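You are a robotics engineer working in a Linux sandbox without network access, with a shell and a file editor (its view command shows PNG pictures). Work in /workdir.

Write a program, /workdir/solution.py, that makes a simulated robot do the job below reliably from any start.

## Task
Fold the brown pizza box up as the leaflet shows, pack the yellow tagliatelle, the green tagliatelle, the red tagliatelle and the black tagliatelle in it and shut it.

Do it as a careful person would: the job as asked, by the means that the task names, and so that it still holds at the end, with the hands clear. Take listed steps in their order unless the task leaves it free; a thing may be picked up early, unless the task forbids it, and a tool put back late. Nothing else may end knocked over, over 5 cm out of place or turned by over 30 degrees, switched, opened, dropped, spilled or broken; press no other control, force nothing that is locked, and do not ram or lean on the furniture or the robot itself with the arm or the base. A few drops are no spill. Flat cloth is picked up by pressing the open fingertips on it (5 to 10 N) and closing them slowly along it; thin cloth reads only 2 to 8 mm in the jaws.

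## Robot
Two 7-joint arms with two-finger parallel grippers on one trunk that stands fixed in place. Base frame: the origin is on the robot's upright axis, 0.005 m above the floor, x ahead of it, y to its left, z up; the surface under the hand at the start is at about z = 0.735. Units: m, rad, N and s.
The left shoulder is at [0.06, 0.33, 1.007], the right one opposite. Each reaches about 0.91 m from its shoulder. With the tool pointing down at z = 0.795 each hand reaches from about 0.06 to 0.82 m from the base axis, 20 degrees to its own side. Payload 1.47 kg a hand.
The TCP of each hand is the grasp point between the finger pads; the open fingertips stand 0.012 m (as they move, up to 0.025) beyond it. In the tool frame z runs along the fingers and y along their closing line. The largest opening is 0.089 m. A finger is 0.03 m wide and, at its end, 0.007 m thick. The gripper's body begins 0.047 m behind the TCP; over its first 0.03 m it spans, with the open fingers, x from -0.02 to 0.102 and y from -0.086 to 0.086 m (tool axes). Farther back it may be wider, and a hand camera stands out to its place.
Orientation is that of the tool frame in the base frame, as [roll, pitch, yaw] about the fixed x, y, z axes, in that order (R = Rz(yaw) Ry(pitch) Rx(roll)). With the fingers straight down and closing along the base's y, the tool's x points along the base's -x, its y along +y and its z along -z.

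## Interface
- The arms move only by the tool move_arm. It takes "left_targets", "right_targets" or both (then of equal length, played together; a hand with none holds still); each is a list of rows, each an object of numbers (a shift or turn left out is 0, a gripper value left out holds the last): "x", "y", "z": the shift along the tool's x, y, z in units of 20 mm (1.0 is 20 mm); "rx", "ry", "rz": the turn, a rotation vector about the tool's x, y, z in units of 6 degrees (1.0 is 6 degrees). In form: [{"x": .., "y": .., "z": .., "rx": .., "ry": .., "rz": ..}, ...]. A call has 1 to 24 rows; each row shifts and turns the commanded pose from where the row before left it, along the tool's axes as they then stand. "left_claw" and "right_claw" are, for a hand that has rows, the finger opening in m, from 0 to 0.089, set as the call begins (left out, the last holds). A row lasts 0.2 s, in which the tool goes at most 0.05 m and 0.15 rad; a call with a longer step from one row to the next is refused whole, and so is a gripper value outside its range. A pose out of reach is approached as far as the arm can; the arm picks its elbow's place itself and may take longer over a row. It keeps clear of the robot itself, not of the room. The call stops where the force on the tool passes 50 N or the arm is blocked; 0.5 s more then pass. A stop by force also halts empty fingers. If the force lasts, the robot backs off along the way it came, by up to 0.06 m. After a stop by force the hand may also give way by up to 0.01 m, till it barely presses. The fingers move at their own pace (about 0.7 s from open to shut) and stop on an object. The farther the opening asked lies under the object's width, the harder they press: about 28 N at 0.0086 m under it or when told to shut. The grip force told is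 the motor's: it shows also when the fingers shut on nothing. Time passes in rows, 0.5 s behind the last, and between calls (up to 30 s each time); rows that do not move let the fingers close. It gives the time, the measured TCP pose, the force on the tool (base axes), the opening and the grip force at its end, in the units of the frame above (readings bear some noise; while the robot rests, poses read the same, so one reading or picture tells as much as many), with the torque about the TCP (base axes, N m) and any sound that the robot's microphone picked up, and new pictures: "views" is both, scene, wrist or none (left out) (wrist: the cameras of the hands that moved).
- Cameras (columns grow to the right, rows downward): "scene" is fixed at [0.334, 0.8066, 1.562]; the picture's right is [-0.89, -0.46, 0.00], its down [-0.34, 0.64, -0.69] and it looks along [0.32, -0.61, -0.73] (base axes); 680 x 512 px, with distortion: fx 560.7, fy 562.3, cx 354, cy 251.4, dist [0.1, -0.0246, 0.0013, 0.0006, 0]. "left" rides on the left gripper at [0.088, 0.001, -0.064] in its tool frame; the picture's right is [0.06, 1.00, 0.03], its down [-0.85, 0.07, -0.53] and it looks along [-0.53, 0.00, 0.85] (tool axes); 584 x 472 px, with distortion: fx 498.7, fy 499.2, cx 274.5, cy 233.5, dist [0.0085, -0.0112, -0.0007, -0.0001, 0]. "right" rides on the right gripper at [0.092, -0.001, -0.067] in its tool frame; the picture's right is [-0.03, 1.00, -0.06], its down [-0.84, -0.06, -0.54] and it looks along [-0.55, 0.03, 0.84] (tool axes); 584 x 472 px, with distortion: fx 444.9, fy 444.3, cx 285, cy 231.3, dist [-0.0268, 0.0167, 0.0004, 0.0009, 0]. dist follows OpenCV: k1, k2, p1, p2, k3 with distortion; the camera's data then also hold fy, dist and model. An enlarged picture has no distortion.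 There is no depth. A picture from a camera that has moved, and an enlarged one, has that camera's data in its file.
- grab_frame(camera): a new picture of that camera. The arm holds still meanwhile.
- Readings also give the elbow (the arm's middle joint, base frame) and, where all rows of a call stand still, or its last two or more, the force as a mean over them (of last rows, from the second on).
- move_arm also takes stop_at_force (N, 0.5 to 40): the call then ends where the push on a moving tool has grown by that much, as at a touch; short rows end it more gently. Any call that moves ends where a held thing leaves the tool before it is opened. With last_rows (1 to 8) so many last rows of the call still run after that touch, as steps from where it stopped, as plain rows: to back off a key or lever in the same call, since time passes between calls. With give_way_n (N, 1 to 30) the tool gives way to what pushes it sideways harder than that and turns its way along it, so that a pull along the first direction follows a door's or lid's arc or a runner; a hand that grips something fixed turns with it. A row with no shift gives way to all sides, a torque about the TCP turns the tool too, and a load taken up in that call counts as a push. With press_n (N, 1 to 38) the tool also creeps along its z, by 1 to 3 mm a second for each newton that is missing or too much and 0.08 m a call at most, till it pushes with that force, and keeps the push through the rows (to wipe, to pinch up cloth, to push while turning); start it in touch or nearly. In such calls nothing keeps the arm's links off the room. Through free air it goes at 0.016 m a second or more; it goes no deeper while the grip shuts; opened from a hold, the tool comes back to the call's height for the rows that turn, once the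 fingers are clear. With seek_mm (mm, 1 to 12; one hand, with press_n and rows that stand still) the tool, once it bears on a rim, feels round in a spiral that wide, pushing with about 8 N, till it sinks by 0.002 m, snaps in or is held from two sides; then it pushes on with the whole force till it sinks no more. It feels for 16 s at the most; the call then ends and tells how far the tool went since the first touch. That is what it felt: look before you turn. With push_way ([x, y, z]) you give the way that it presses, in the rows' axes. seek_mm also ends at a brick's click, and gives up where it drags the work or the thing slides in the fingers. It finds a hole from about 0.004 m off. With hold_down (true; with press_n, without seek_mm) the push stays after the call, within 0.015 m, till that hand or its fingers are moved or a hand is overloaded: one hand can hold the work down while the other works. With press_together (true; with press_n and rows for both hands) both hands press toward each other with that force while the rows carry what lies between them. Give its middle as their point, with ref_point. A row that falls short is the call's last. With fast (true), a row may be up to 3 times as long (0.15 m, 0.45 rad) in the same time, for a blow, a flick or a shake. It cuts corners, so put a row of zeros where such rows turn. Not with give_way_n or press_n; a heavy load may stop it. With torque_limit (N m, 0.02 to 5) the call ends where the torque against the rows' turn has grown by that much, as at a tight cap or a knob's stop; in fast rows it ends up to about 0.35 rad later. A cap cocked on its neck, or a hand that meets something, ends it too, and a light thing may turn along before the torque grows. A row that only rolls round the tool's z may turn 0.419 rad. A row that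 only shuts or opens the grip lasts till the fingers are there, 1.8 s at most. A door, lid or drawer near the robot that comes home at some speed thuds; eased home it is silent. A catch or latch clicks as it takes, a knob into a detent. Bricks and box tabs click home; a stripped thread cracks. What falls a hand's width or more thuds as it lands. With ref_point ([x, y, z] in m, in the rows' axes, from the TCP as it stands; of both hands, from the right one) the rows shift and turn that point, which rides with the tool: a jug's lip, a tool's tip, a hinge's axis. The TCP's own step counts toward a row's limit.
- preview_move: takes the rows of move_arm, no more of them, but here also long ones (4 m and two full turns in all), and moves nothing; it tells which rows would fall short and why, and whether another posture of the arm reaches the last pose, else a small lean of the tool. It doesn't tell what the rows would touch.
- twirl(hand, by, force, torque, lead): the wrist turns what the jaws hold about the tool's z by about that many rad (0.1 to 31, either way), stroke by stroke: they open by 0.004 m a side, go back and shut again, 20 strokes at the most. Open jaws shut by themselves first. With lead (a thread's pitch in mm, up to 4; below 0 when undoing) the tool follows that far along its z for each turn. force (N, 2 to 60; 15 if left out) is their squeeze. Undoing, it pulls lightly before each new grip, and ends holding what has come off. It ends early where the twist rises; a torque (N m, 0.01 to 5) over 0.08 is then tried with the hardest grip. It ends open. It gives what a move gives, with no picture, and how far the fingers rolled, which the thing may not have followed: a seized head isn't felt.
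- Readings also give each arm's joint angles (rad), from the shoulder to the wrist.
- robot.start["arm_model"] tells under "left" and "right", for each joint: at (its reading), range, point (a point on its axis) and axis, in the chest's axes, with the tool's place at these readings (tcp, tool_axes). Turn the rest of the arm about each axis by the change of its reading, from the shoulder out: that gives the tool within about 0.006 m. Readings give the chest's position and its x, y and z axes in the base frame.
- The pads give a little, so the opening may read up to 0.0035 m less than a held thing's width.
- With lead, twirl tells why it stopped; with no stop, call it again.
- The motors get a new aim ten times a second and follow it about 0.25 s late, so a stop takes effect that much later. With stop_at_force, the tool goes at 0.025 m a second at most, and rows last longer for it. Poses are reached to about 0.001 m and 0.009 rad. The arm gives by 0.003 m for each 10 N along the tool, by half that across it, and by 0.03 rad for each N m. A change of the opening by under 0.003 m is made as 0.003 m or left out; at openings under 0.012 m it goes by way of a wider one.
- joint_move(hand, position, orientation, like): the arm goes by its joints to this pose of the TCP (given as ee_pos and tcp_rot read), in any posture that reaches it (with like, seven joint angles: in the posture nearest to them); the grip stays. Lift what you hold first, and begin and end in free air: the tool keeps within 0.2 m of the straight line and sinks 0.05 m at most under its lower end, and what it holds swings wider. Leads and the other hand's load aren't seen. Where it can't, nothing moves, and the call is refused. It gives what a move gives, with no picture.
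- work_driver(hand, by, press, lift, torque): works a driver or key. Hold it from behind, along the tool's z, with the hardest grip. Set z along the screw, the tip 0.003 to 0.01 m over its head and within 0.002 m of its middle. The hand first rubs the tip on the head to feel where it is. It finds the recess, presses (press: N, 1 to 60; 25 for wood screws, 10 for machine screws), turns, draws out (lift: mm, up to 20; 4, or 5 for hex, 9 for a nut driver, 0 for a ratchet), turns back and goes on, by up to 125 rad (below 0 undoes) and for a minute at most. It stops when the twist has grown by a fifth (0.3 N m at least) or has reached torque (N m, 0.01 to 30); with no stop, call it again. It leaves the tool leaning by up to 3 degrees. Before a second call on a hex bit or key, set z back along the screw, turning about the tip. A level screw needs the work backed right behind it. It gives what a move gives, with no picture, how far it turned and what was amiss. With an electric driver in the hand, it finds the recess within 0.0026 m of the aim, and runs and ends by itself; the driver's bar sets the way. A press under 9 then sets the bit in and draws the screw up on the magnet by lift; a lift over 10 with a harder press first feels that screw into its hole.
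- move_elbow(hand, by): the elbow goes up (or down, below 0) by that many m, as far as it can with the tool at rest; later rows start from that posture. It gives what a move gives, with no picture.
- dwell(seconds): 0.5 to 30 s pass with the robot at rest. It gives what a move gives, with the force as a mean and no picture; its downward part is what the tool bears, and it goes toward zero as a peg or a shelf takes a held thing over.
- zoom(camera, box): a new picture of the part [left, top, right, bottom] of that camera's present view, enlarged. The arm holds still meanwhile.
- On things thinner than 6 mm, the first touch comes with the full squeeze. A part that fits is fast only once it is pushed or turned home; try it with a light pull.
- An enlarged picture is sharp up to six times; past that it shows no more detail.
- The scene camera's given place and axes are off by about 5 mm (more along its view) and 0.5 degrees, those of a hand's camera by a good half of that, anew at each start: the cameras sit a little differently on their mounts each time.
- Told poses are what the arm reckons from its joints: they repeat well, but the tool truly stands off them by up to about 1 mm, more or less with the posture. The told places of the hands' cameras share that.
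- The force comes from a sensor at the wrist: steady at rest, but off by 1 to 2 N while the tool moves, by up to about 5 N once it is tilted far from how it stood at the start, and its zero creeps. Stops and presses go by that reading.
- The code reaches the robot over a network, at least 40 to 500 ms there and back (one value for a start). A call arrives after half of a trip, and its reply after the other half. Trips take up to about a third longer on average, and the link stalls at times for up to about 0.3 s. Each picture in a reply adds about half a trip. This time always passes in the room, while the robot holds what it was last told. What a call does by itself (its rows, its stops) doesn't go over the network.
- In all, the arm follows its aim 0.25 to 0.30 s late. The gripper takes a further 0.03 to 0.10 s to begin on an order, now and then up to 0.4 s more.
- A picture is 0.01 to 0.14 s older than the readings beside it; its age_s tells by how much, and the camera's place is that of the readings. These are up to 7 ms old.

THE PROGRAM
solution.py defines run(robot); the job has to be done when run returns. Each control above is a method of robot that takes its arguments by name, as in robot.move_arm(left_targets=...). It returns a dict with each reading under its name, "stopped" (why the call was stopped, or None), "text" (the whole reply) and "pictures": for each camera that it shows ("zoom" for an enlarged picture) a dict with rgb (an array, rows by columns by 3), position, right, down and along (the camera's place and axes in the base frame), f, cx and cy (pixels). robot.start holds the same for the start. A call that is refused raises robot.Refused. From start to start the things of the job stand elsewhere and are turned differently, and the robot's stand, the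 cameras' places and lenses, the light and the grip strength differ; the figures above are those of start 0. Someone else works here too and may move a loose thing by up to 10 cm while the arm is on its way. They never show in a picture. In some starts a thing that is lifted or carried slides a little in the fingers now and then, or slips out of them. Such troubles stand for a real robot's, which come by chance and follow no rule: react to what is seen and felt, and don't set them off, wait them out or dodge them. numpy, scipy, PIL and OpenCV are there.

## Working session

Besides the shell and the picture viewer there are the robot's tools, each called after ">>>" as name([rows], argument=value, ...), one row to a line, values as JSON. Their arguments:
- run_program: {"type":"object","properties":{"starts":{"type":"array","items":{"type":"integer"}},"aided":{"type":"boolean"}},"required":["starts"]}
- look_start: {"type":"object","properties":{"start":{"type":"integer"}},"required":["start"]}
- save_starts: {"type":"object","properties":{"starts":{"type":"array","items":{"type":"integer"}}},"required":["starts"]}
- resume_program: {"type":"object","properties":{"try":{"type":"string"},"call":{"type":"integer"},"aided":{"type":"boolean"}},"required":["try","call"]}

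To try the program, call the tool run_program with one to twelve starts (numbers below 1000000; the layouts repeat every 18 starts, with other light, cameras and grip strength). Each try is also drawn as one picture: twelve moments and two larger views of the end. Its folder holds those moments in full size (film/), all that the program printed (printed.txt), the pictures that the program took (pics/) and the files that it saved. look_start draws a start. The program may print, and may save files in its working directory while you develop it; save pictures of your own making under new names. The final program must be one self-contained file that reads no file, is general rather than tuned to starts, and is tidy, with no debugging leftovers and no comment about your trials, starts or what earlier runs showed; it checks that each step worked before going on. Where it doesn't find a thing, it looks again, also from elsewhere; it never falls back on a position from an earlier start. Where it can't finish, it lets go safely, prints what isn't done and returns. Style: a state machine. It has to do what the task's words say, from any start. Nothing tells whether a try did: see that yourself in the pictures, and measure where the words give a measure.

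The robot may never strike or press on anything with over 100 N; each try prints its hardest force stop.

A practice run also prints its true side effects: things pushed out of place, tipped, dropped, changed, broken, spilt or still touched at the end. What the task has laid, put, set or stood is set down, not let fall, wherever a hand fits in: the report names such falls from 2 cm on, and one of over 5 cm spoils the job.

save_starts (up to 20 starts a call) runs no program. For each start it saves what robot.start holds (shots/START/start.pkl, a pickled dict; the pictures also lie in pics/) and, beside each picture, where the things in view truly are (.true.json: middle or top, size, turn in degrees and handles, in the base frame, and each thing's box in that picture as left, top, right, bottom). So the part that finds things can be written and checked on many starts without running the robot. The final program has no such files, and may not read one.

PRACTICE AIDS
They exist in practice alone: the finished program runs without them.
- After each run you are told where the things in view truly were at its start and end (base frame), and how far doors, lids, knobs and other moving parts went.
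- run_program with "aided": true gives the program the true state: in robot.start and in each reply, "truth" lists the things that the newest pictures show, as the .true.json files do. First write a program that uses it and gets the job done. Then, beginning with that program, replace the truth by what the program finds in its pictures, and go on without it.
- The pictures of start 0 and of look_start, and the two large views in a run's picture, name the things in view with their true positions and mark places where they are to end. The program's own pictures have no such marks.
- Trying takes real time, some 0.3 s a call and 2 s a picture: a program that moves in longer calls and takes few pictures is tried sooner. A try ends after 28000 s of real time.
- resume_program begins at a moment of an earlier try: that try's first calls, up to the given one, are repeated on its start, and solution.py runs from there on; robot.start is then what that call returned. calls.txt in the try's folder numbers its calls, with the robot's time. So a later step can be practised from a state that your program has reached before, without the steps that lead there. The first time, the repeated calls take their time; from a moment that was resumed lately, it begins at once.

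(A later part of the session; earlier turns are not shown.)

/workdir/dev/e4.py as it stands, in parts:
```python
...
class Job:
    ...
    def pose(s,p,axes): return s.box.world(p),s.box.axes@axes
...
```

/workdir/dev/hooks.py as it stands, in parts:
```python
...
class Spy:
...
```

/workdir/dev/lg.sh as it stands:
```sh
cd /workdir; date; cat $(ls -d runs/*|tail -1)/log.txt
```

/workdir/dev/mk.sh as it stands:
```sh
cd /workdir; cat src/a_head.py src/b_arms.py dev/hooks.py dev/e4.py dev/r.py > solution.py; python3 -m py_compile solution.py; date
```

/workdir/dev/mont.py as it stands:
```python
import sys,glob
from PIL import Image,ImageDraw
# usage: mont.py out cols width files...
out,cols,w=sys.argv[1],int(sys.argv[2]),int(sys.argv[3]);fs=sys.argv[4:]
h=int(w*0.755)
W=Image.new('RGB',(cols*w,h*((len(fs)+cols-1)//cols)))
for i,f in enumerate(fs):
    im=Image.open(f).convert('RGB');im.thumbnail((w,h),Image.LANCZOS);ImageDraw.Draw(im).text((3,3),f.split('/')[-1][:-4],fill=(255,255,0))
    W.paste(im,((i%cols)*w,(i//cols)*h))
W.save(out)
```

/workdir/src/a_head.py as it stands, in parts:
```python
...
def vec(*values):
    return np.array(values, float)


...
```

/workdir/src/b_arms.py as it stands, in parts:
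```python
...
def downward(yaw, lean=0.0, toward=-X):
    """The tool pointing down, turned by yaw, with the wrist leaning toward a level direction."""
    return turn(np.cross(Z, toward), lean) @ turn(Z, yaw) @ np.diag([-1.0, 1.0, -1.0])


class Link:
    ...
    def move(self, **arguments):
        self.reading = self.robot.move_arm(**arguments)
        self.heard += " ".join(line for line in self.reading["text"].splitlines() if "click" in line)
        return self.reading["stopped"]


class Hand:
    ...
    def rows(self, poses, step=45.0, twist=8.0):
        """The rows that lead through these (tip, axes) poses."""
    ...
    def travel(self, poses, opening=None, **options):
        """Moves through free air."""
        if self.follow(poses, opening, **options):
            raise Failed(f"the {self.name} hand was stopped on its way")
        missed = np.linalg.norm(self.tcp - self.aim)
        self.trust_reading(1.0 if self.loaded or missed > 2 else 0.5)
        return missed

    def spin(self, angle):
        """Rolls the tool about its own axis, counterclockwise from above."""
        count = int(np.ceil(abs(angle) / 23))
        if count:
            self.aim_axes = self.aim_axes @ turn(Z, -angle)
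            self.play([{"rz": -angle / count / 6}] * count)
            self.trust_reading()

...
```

>>> resume_program(try="030_start5", call=247, aided=true)

```text
start 5: the program ran to its end; ended at 477 s after 23 calls; force stops 0; side effects: none; picture: runs/032_start5/film.png
truly, at the start (base frame, m): brown pizza box middle [0.506, 0.111, 0.743], turned 4.0 degrees; tagliatelle middle [0.606, -0.122, 0.755], turned -168.0 degrees; brown pizza box inside top [0.506, 0.113, 0.744], turned 4.0 degrees; tagliatelle middle [0.66, -0.338, 0.755], turned 7.0 degrees; tagliatelle middle [0.719, -0.097, 0.755], turned 76.0 degrees; tagliatelle middle [0.727, -0.189, 0.755], turned -147.0 degrees; brown pizza box right back ear middle [0.605, 0.231, 0.743], turned to 0.0 degrees (shut 90.0, open 0.0); brown pizza box back wall middle [0.497, 0.224, 0.743], turned to -0.0 degrees (shut 90.0, open 0.0); brown pizza box right side middle [0.614, 0.119, 0.743], turned to -0.0 degrees (shut 90.0, open 0.0); brown pizza box right lid wing middle [0.586, 0.342, 0.743], turned to 0.0 degrees (shut 90.0, open 0.0); brown pizza box lid middle [0.489, 0.332, 0.743], turned to 0.0 degrees (shut 90.0, open 0.0); brown pizza box left back ear middle [0.389, 0.215, 0.743], turned to 0.0 degrees (shut 90.0, open 0.0); brown pizza box left side middle [0.398, 0.103, 0.743], turned to -0.0 degrees (shut 90.0, open 0.0); brown pizza box right front ear middle [0.622, 0.007, 0.743], turned to -0.0 degrees (shut 90.0, open 0.0); brown pizza box inner wall middle [0.519, -0.061, 0.743], turned to -0.0 degrees (shut 90.0, open 0.0); brown pizza box left lid wing middle [0.391, 0.327, 0.743], turned to 0.0 degrees (shut 90.0, open 0.0)
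truly, at the end (base frame, m): brown pizza box middle [0.478, 0.123, 0.743], turned 4.0 degrees; tagliatelle middle [0.606, -0.122, 0.755], turned -168.0 degrees; brown pizza box inside top [0.478, 0.124, 0.744], turned 4.0 degrees; tagliatelle middle [0.66, -0.338, 0.755], turned 7.0 degrees; tagliatelle middle [0.719, -0.097, 0.755], turned 76.0 degrees; tagliatelle middle [0.727, -0.189, 0.755], turned -147.0 degrees; brown pizza box wall top middle [0.485, 0.039, 0.796], turned to 89.7 degrees (shut 90.0, open 0.0); brown pizza box front wall middle [0.485, 0.036, 0.769], turned to 89.5 degrees (shut 90.0, open 0.0); brown pizza box inner wall middle [0.484, 0.043, 0.77], turned to 89.5 degrees (shut 90.0, open 0.0); brown pizza box lid flap middle [0.484, 0.048, 0.767], turned to 85.2 degrees (shut 90.0, open 0.0); brown pizza box left front ear middle [0.432, 0.036, 0.769], turned to 89.6 degrees (shut 90.0, open 0.0); brown pizza box right front ear middle [0.537, 0.043, 0.769], turned to 89.6 degrees (shut 90.0, open 0.0); brown pizza box lid middle [0.478, 0.13, 0.792], turned to 94.6 degrees (shut 90.0, open 0.0); brown pizza box left lid wing middle [0.402, 0.122, 0.772], turned to 91.4 degrees (shut 90.0, open 0.0); brown pizza box left side middle [0.397, 0.117, 0.769], turned to 89.7 degrees (shut 90.0, open 0.0); brown pizza box right lid wing middle [0.554, 0.133, 0.772], turned to 92.2 degrees (shut 90.0, open 0.0)
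truly, parts that move: brown pizza box right back ear turns from 90 (shut) to 0 (open) degrees: 0 at the start, 0 to 90.1 on the way, 89.5 at the end; brown pizza box back wall turns from 90 (shut) to 0 (open) degrees: -0 at the start, -0 to 90.5 on the way, 87.7 at the end; brown pizza box right side turns from 90 (shut) to 0 (open) degrees: -0 at the start, -0 to 89.9 on the way, 89.9 at the end; brown pizza box right lid wing turns from 90 (shut) to 0 (open) degrees: 0 at the start, 0 to 92.6 on the way, 92.2 at the end; brown pizza box lid turns from 90 (shut) to 0 (open) degrees: 0 at the start, -0.1 to 94.7 on the way, 94.6 at the end; brown pizza box left back ear turns from 90 (shut) to 0 (open) degrees: 0 at the start, 0 to 90.1 on the way, 89.5 at the end; brown pizza box left side turns from 90 (shut) to 0 (open) degrees: -0 at the start, -0 to 89.7 on the way, 89.7 at the end; brown pizza box right front ear turns from 90 (shut) to 0 (open) degrees: -0 at the start, -0 to 89.6 on the way, 89.6 at the end
```

```bash
cd /workdir && sh dev/lg.sh; python3 dev/mont.py tmp/m.png 1 600 runs/032*/s0*.png
```

```text
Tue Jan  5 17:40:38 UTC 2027
1 t429 under l(0.3 282.9 53.8) F(-0.5 0.7 -1.4) box(476 128 743)4 B=33 I=89 LBe=85 LFe=90 Ls=90 Fl=54 RBe=89 Rs=90 T=90 
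3 t434 upright l(0.4 104.5 204.2) F(-0.3 1.2 -1.0) r(-0.1 -94.7 40.0) F(1.6 -1.3 -0.5) box(476 129 746)4 tilt2 B=80 Lw=92 Lid=6 Rw=93 
4 t437 down l(1.0 78.7 94.3) F(-1.0 3.6 1.6) r(-0.1 -95.1 40.0) F(1.4 -3.6 -0.3) box(476 126 743)4 B=90 LBe=90 Lid=13 
5 t439 145 l(1.5 58.3 76.3) F(-0.5 2.8 2.9) r(0.2 -95.3 40.0) F(1.6 -3.0 -1.2) Lid=52 
6 t441 away l(1.4 57.8 76.2) F(-0.5 2.0 2.4) r(0.1 -170.3 140.2) F(1.4 -0.9 -0.6) box(476 124 743)4 
7 t442 158 l(1.4 52.3 67.3) F(-2.0 0.6 4.2) r(0.1 -170.0 139.8) F(1.6 -1.1 -0.5) Lid=68 
[-1.46410057  1.3123312   2.20786242]
8 t443 158 l(1.5 53.0 68.3) F(-1.0 1.3 2.0) r(0.2 -170.0 139.7) F(1.5 -1.2 -0.6) Lid=66 
10 t447 flap l(1.5 58.0 68.3) F(-0.9 2.0 1.3) r(-0.0 -85.5 93.4) F(2.3 -2.8 0.2) Lid=68 Fl=70 
11 t448 flap l(2.5 54.3 66.9) F(-4.6 9.9 14.4) r(0.7 -75.2 87.8) F(1.4 -8.4 -1.9) Lid=71 Fl=96 
12 t450 flap l(2.8 53.2 63.7) F(-4.9 7.7 14.2) r(1.0 -78.0 72.0) F(2.2 -6.9 -1.9) box(478 124 743)4 Lid=77 
13 t452 flap l(2.7 52.7 61.3) F(-3.4 5.6 12.1) r(0.7 -79.9 61.0) F(2.4 -5.0 -1.2) Lid=81 
14 t454 off l(2.2 51.1 58.7) F(-0.1 2.1 4.5) r(-0.9 -54.2 120.4) F(0.5 -0.7 0.2) box(477 121 743)4 Lid=88 Fl=92 
15 t457 down l(2.1 51.1 58.3) F(0.4 1.8 3.3) r(-0.6 -57.5 62.5) F(0.9 -0.7 0.8) B=89 
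16 t458 letgo l(1.9 50.9 104.1) F(-0.7 0.8 -1.5) B=88 Lid=91 Fl=88 
17 t461 pressed r(1.3 -55.4 51.1) F(-1.6 -3.4 12.9) Lid=95 Fl=85 
18 t462 letgo r(2.1 -55.4 93.4) F(0.7 -0.8 -0.1) box(478 123 743)4 
20 t466 end 
21 t466 end 
```

View /workdir/tmp/m.png

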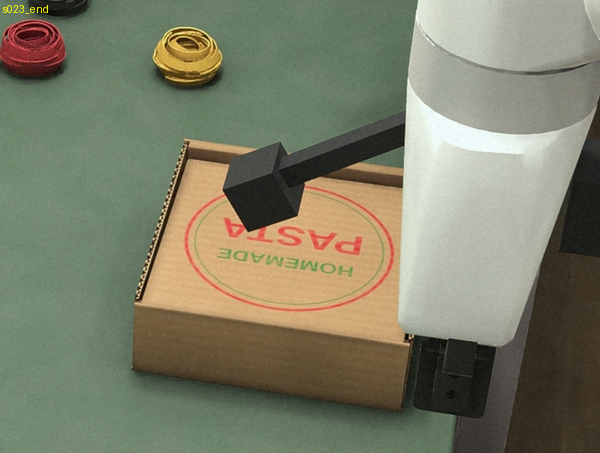

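```bash
cd /workdir && cp dev/r.py dev/r_close.py
cat tmp/maps.py; python3 - <<'EOF'
import pickle,json,glob
d=pickle.load(open('/workdir/shots/1/start.pkl','rb'))
print([k for k in d if not k.startswith(('left_','right_'))]); print({k:(v if k!='rgb' else v.shape) for k,v in d['pictures']['left'].items()})
print(d['arm_model']['left'])
print(glob.glob('/workdir/shots/1/pics/*'))
EOF
```

```text
import sys,json;sys.path.insert(0,'dev')
from lib0 import *
s=400
xs=np.arange(1.1,0.3,-1/s);ys=np.arange(0.75,-0.55,-1/s)
Y,X=np.meshgrid(ys,xs);ims=[]
for i in range(18):
    st=pickle.load(open(f'shots/{i}/start.pkl','rb'));pic=st['pictures']['scene']
    z=json.load(open(f'shots/{i}/pics/000_scene.true.json'))['things'][0]['foot_top_z'][0]
    u=project(pic,np.stack([X,Y,0*X+z],-1)).astype(np.float32)
    w=cv2.remap(pic['rgb'],u[...,0],u[...,1],cv2.INTER_LINEAR)
    for x in np.arange(0.4,1.0,0.1): cv2.line(w,(0,int((1.1-x)*s)),(999,int((1.1-x)*s)),(0,0,255) if abs(x-.4)<.01 or abs(x-.8)<.01 else (90,90,90),1)
    cv2.line(w,(int(.75*s),0),(int(.75*s),999),(0,0,255),1)
    cv2.putText(w,str(i),(5,20),0,0.7,(255,0,0),2);ims.append(w)
ims+=[ims[0]*0]*2
Image.fromarray(np.vstack([np.hstack(ims[k*4:k*4+4]) for k in range(5)])).save('tmp/m.png')
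['stopped', 'text', 't', 'chest position', 'chest axes', 'pictures', 'arm_model']
{'position': array([0.2983, 0.0343, 1.125 ]), 'right': array([0.0618, 0.9953, 0.0752]), 'down': array([ 0.8419, -0.0924,  0.5317]), 'along': array([ 0.5361,  0.0305, -0.8436]), 'f': 404.0, 'cx': 299.2, 'cy': 231.4, 'fy': 404.5, 'dist': array([-0.0217,  0.0253,  0.0018, -0.0005,  0.    ]), 'model': 'radial', 'age_s': 0.026, 'rgb': (472, 584, 3)}
{'at': [0.64909, -0.13631, 0.06685, 1.93156, 0.00942, 1.34722, -2.42705], 'range': [[-3.05433, 3.05433], [-2.02458, 2.05949], [-3.05433, 3.05433], [-0.05236, 3.15905], [-3.05433, 3.05433], [-1.65806, 3.10669], [-3.05433, 3.05433]], 'point': [[0.06, 0.33, 0.0], [0.06, 0.33, 0.0], [0.0283, 0.3541, 0.2903], [0.0675, 0.3199, 0.2974], [0.3326, 0.0896, 0.2967], [0.3326, 0.0896, 0.2967], [0.3899, 0.0399, 0.1996]], 'axis': [[0.0, 0.0, -1.0], [0.6045, 0.7966, 0.0], [0.1083, -0.0822, -0.9907], [0.6559, 0.7548, 0.0091], [-0.7372, 0.6379, 0.2228], [0.6543, 0.7562, -0.0001], [0.0009, -0.0006, 1.0]], 'slides': [False, False, False, False, False, False, False], 'tcp': [0.3898, 0.04, 0.0498], 'tool_axes': [[-1.0, -0.0012, 0.0009], [-0.0012, 1.0, 0.0006], [-0.0009, 0.0006, -1.0]]}
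['/workdir/shots/1/pics/000_scene.png', '/workdir/shots/1/pics/000_left.json', '/workdir/shots/1/pics/000_left.png', '/workdir/shots/1/pics/000_scene.json', '/workdir/shots/1/pics/000_scene.true.json', '/workdir/shots/1/pics/000_right.true.json', '/workdir/shots/1/pics/000_right.png', '/workdir/shots/1/pics/000_left.true.json', '/workdir/shots/1/pics/000_right.json']
```

```bash
cd /workdir && python3 dev/mont.py tmp/m.png 6 330 $(for i in $(seq 0 17); do ls shots/$i/pics/*scene.png; done)
```

```text
(no output)
```

View /workdir/tmp/m.png

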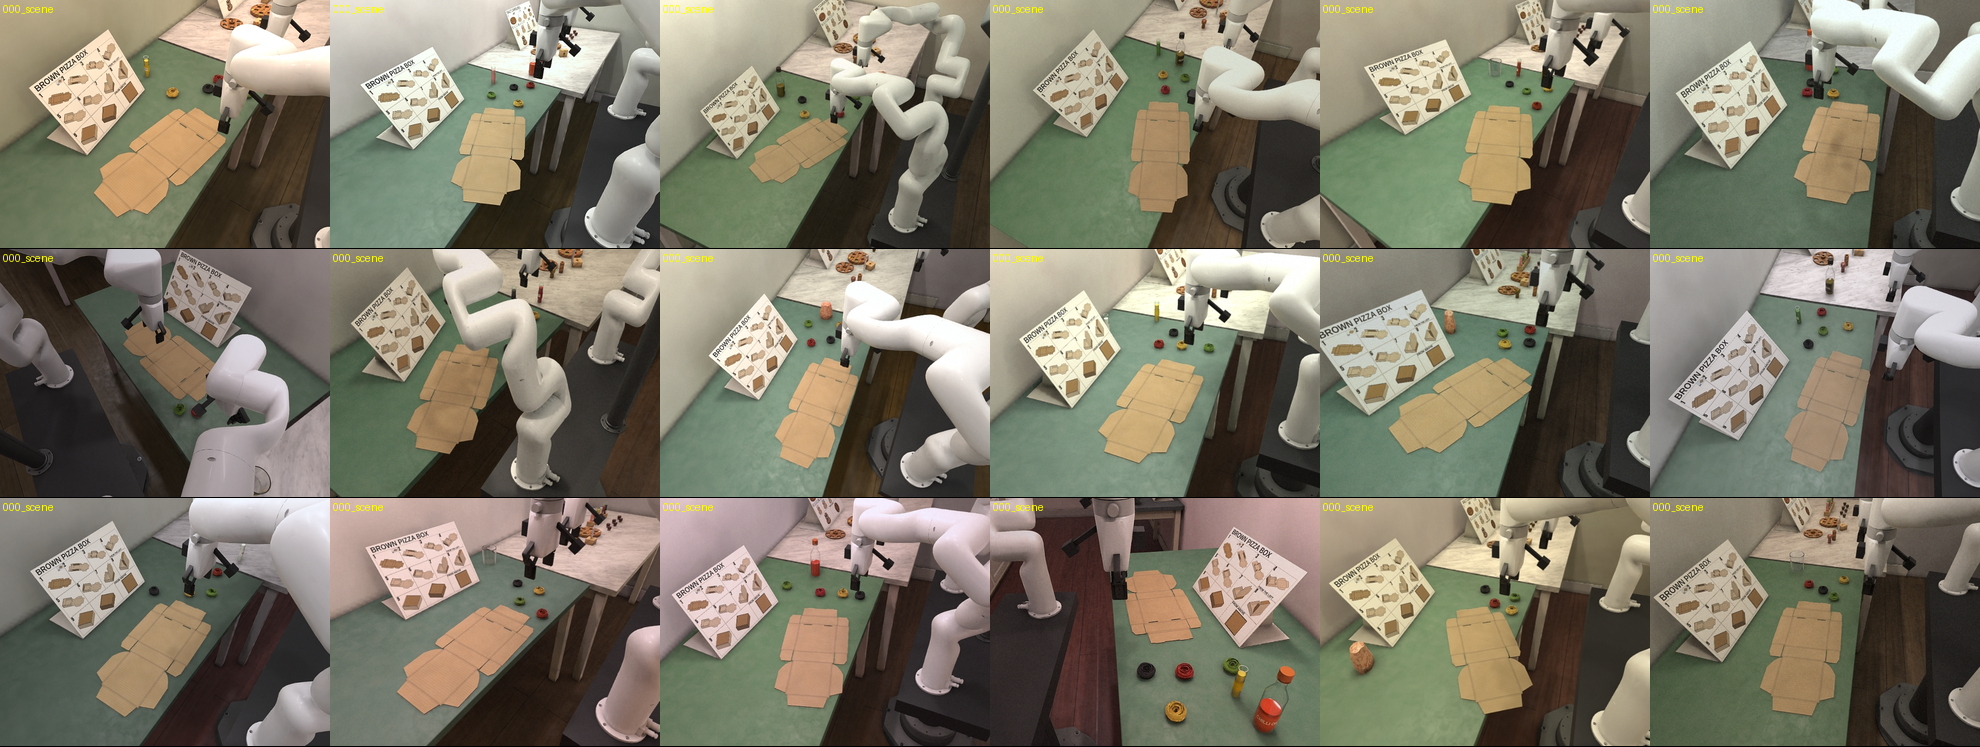

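```bash
cd /workdir && cat dev/lib0.py; python3 - <<'EOF'
import json,glob,numpy as np
for i in range(18):
    T={}
    for f in glob.glob(f'shots/{i}/pics/*.true.json'):
        for t in json.load(open(f))['things']:
            c=t.get('centre') or t.get('top')
            T[(t['name'],round(c[0],2),round(c[1],2))]=(t,np.array(c)*1000)
    b=[v for k,v in T.items() if k[0]=='brown pizza box'][0]
    N=np.array([v[1] for k,v in T.items() if k[0]=='tagliatelle'])
    o=f"{i} box {b[1][:2].astype(int)} {b[0]['yaw']:.0f} nests "+' '.join(f'{n[0]:.0f},{n[1]:.0f}' for n in N)+f" dmin {min(np.linalg.norm(a-c) for k,a in enumerate(N) for c in N[:k]):.0f} |"
    for k,(t,c) in T.items():
        if 'pizza' in k[0] or k[0]=='tagliatelle': continue
        d=c[:2]-N[:,:2];j=np.argmin(np.linalg.norm(d,axis=1))
        o+=f" {k[0][-7:]} {c[0]:.0f},{c[1]:.0f} w{t['size'][0]*1000:.0f} h{t['size'][2]*1000:.0f} d{np.linalg.norm(d[j]):.0f}@{np.degrees(np.arctan2(d[j,1],d[j,0])):.0f};"
    print(o)
EOF
python3 dev/mont.py tmp/m.png 3 400 tmp/g_open.png tmp/g_shut.png tmp/g_side.png
```

```text
import numpy as np, cv2, pickle, time
from PIL import Image
from scipy.spatial.transform import Rotation as Rot
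DOWN=np.array([[-1.,0,0],[0,1,0],[0,0,-1]])
def rz(a): return Rot.from_euler('z',a,degrees=True).as_matrix()
def ry(a): return Rot.from_euler('y',a,degrees=True).as_matrix()
def rx(a): return Rot.from_euler('x',a,degrees=True).as_matrix()
def project(pic,P):
    P=np.atleast_2d(P)-pic['position']
    c=np.stack([P@pic['right'],P@pic['down'],P@pic['along']],-1)
    x,y=c[...,0]/c[...,2],c[...,1]/c[...,2]
    if pic.get('dist') is not None:
        k1,k2,p1,p2,k3=pic['dist'];r2=x*x+y*y;k=1+k1*r2+k2*r2**2+k3*r2**3
        x,y=x*k+2*p1*x*y+p2*(r2+2*x*x),y*k+p1*(r2+2*y*y)+2*p2*x*y
    return np.stack([pic['f']*x+pic['cx'],pic.get('fy',pic['f'])*y+pic['cy']],-1)
class Arms:
    def __init__(s,robot):
        s.robot=robot;s.r=robot.start;s.cmd={};s.sync();s.n=0
        s.scene=robot.start.get('pictures',{}).get('scene') or robot.grab_frame(camera='scene')['pictures']['scene']
    def meas(s,h): return np.array(s.r[h+'_ee_pos']),Rot.from_euler('xyz',s.r[h+'_tcp_rot']).as_matrix()
    def sync(s,hs=('left','right')):
        for h in hs: s.cmd[h]=s.meas(h)
    def play(s,paths,claw={},**kw):
        n=len(next(iter(paths.values())))
        for i in range(0,n,24):
            a=dict(kw)
            for h,path in paths.items():
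                p,R=s.cmd[h];rows=[]
                for q,Q in path[i:i+24]:
                    d=R.T@(q-p)/0.02;w=np.degrees(Rot.from_matrix(R.T@Q).as_rotvec())/6
                    rows.append(dict(zip(('x','y','z','rx','ry','rz'),map(float,[*d,*w]))));p,R=q,Q
                s.cmd[h]=(p,R);a[h+'_targets']=rows
                if h in claw:a[h+'_claw']=claw[h]
            s.r=s.robot.move_arm(**a)
            if s.r['stopped']:
                s.sync(paths);return s.r
        return s.r
    def go(s,claw={},step=0.04,turn=0.14,kw={},**goal):
        n=1
        for h,(q,Q) in goal.items():
            p,R=s.cmd[h];n=max(n,int(np.ceil(np.linalg.norm(np.array(q)-p)/step)),int(np.ceil(Rot.from_matrix(R.T@Q).magnitude()/turn)))
        paths={}
        for h,(q,Q) in goal.items():
            p,R=s.cmd[h];w=Rot.from_matrix(R.T@Q).as_rotvec()
            paths[h]=[(p+(np.array(q)-p)*k/n,R@Rot.from_rotvec(w*k/n).as_matrix()) for k in range(1,n+1)]
        return s.play(paths,claw,**kw)
    def snap(s,name,P,half):
        u=project(s.scene,P)[0];d=np.linalg.norm(np.array(P)-s.scene['position']);w=half/d*s.scene['f']
        r=s.robot.zoom(camera='scene',box=[int(max(0,u[0]-w)),int(max(0,u[1]-w*.75)),int(min(679,u[0]+w)),int(min(511,u[1]+w*.75))])
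        Image.fromarray(r['pictures']['zoom']['rgb']).save(name+'.png');pickle.dump(r['pictures']['zoom'],open(name+'.pkl','wb'));return r
LOG=open('log.txt','w') if __name__!='lib0' else None
def log(*a):
    LOG.write(' '.join(str(x) for x in a)+'\n');LOG.flush()
def tip_len(w):
    y=0.035465-(0.0889-w)/2
    return 0.012-0.042039+np.sqrt(0.055**2-y*y)
SH={'left side':'Ls','right side':'Rs','left front ear':'LFe','right front ear':'RFe','left back ear':'LBe','right back ear':'RBe','front wall':'F','wall top':'T','inner wall':'I','back wall':'B','lid':'Lid','left lid wing':'Lw','right lid wing':'Rw'}
class Ex(Arms):
    def __init__(s,robot):
        super().__init__(robot);s.w={h:s.r[h+'_gripper_width'] for h in s.cmd};s.frame()
    def frame(s,r=None):
        for t in (r or s.r).get('truth',[]):
            if t['name']=='brown pizza box':
                s.o=np.array([*t['centre'][:2],getattr(s,'z0',t['foot_top_z'][0])]);s.B=rz(t['yaw'])
    def ang(s,r=None):
        o=''
        for t in (r or s.r).get('truth',[]):
            if t['name']=='brown pizza box': o+=f"box{t['centre']} {t['yaw']} t{t['tilt']} "
            if 'now' in t and abs(t['now'])>0.4: o+=f"{SH.get(t['name'][16:],t['name'][16:])}={t['now']:.0f} "
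        return o
    def P(s,h,xyz,R,w=None):
        Q=s.B@R;return s.o+s.B@(np.array(xyz,float)/1000)-Q[:,2]*tip_len(s.w[h] if w is None else w),Q
    def tip(s,h):
        p,R=s.meas(h);return s.B.T@(p+R[:,2]*tip_len(s.r[h+'_gripper_width'])-s.o)*1000
    def st(s,tag,hs=('left','right')):
        o=f"{tag} t{s.r['t']} "
        for h in hs:
            f=s.r.get(h+'_mean force',s.r[h+'_force'])
            o+=f"{h[0]}:{np.round(s.tip(h),1).tolist()} F{np.round(s.B.T@f,1).tolist()} w{s.r[h+'_gripper_width']*1000:.1f} "
        extra=[l for l in s.r['text'].split('\n') if not l.startswith(('t:','left_','right_','chest','left joints allow','right joints allow'))]
        log(o.replace(', ',' ')+s.ang().replace(', ',' '),*[e[:150].replace('the force on the tool changed by as much as was asked; the commanded pose now lies on the row','F|').split('|')[0] for e in extra])
    def mv(s,h,xyz,R,w=None,step=0.04,turn=0.14,**kw):
        if w is not None: s.w[h]=w
        return s.go(claw={} if w is None else {h:w},step=step,turn=turn,kw=kw,**{h:s.P(h,xyz,R)})
    def path(s,h,pts,w=None,still=0,**kw):
        if w is not None: s.w[h]=w
        pts=list(pts)+[pts[-1]]*still
        return s.play({h:[s.P(h,*p) for p in pts]},{} if w is None else {h:w},**kw)
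    def shot(s,name,xyz=(0,0,30),half=0.2):
        return s.snap(name,s.o+s.B@(np.array(xyz,float)/1000),half)
0 box [629 198] -15 nests 782,-44 484,-199 632,-234 650,-148 dmin 88 |
1 box [544 110] 20 nests 538,-153 704,-163 550,-369 630,-305 dmin 102 |  bottle 596,-530 w50 h202 d167@-74;
2 box [604  55] -28 nests 722,-119 499,-390 536,-200 790,-236 dmin 135 | lt vial 499,-513 w24 h110 d123@-90;
3 box [606  94] 16 nests 729,-275 605,-296 680,-174 537,-193 dmin 112 |  bottle 674,-410 w50 h202 d133@-59;
4 box [610 265] 29 nests 600,-186 681,-94 570,7 799,-108 dmin 119 | lt vial 680,-290 w24 h110 d131@-52;
5 box [506 111] 4 nests 606,-122 660,-338 719,-97 727,-189 dmin 92 |
6 box [558 108] 11 nests 506,-270 435,-95 491,-141 674,-159 dmin 72 | tumbler 491,-450 w80 h92 d181@-95;
7 box [502 117] 21 nests 445,-412 543,-268 523,-202 420,-135 dmin 69 | lt vial 587,-449 w24 h110 d147@-15; lt vial 484,-547 w24 h110 d141@-74;
8 box [529 171] 4 nests 634,-276 815,-207 730,-77 640,-145 dmin 113 |
9 box [561 304] 2 nests 597,-17 477,-46 697,16 673,-109 dmin 105 |
10 box [612 286] -24 nests 633,-11 677,-101 563,-182 533,-71 dmin 100 |
11 box [609 142] -5 nests 625,-232 746,-169 788,-299 795,-66 dmin 114 |
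12 box [527 175] 4 nests 588,-89 505,-147 557,-298 728,0 dmin 101 | lt vial 519,-471 w24 h110 d177@-102;
13 box [556 299] 1 nests 550,-87 575,40 450,61 671,-85 dmin 121 |
14 box [545 279] 17 nests 546,-53 831,-10 653,-20 464,-70 dmin 84 |
15 box [525 303] 6 nests 514,-179 712,-34 561,-47 445,-35 dmin 117 | lt vial 690,-130 w24 h110 d98@-103;
16 box [562  93] 34 nests 489,-112 506,-223 582,-138 673,-242 dmin 97 |
17 box [629 185] 11 nests 577,-230 589,-71 736,-131 654,-106 dmin 74 | tumbler 854,-270 w80 h92 d182@-50;
```

View /workdir/tmp/m.png

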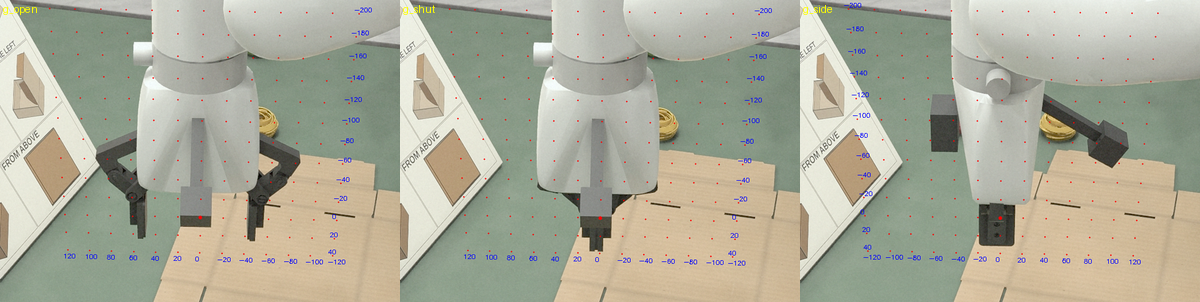

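```bash
cd /workdir
cat > dev/r.py <<'EOF'
def run(robot):
    s=Job(Spy(robot));L,R=s.left,s.right
    out=[robot.start]
    def both(a,b,**k):
        l,r=L.rows([a]),R.rows([b]);l+=[{}]*(len(r)-len(l));r+=[{}]*(len(l)-len(r))
        s.link.move(left_targets=l+[{}],right_targets=r+[{}],**k);out.append(s.link.reading)
    both((vec(330,270,1090),downward(0,10,X)),(vec(340,-200,1090),downward(0,8,X)),views='both')
    L.spin(90);L.travel([s.pose((0,-60,290),downward(90,10,Y))],rest=1,views='wrist');out.append(s.link.reading)
    L.spin(180);L.travel([s.pose((0,220,290),downward(270,10,-Y))],rest=1,views='wrist');out.append(s.link.reading)
    R.travel([s.pose((-110,-130,230),downward(10))],rest=1,views='wrist');out.append(s.link.reading)
    pickle.dump(out,open('survey.pkl','wb'))
EOF
sh dev/mk.sh
```

```text
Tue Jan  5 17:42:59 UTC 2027
```

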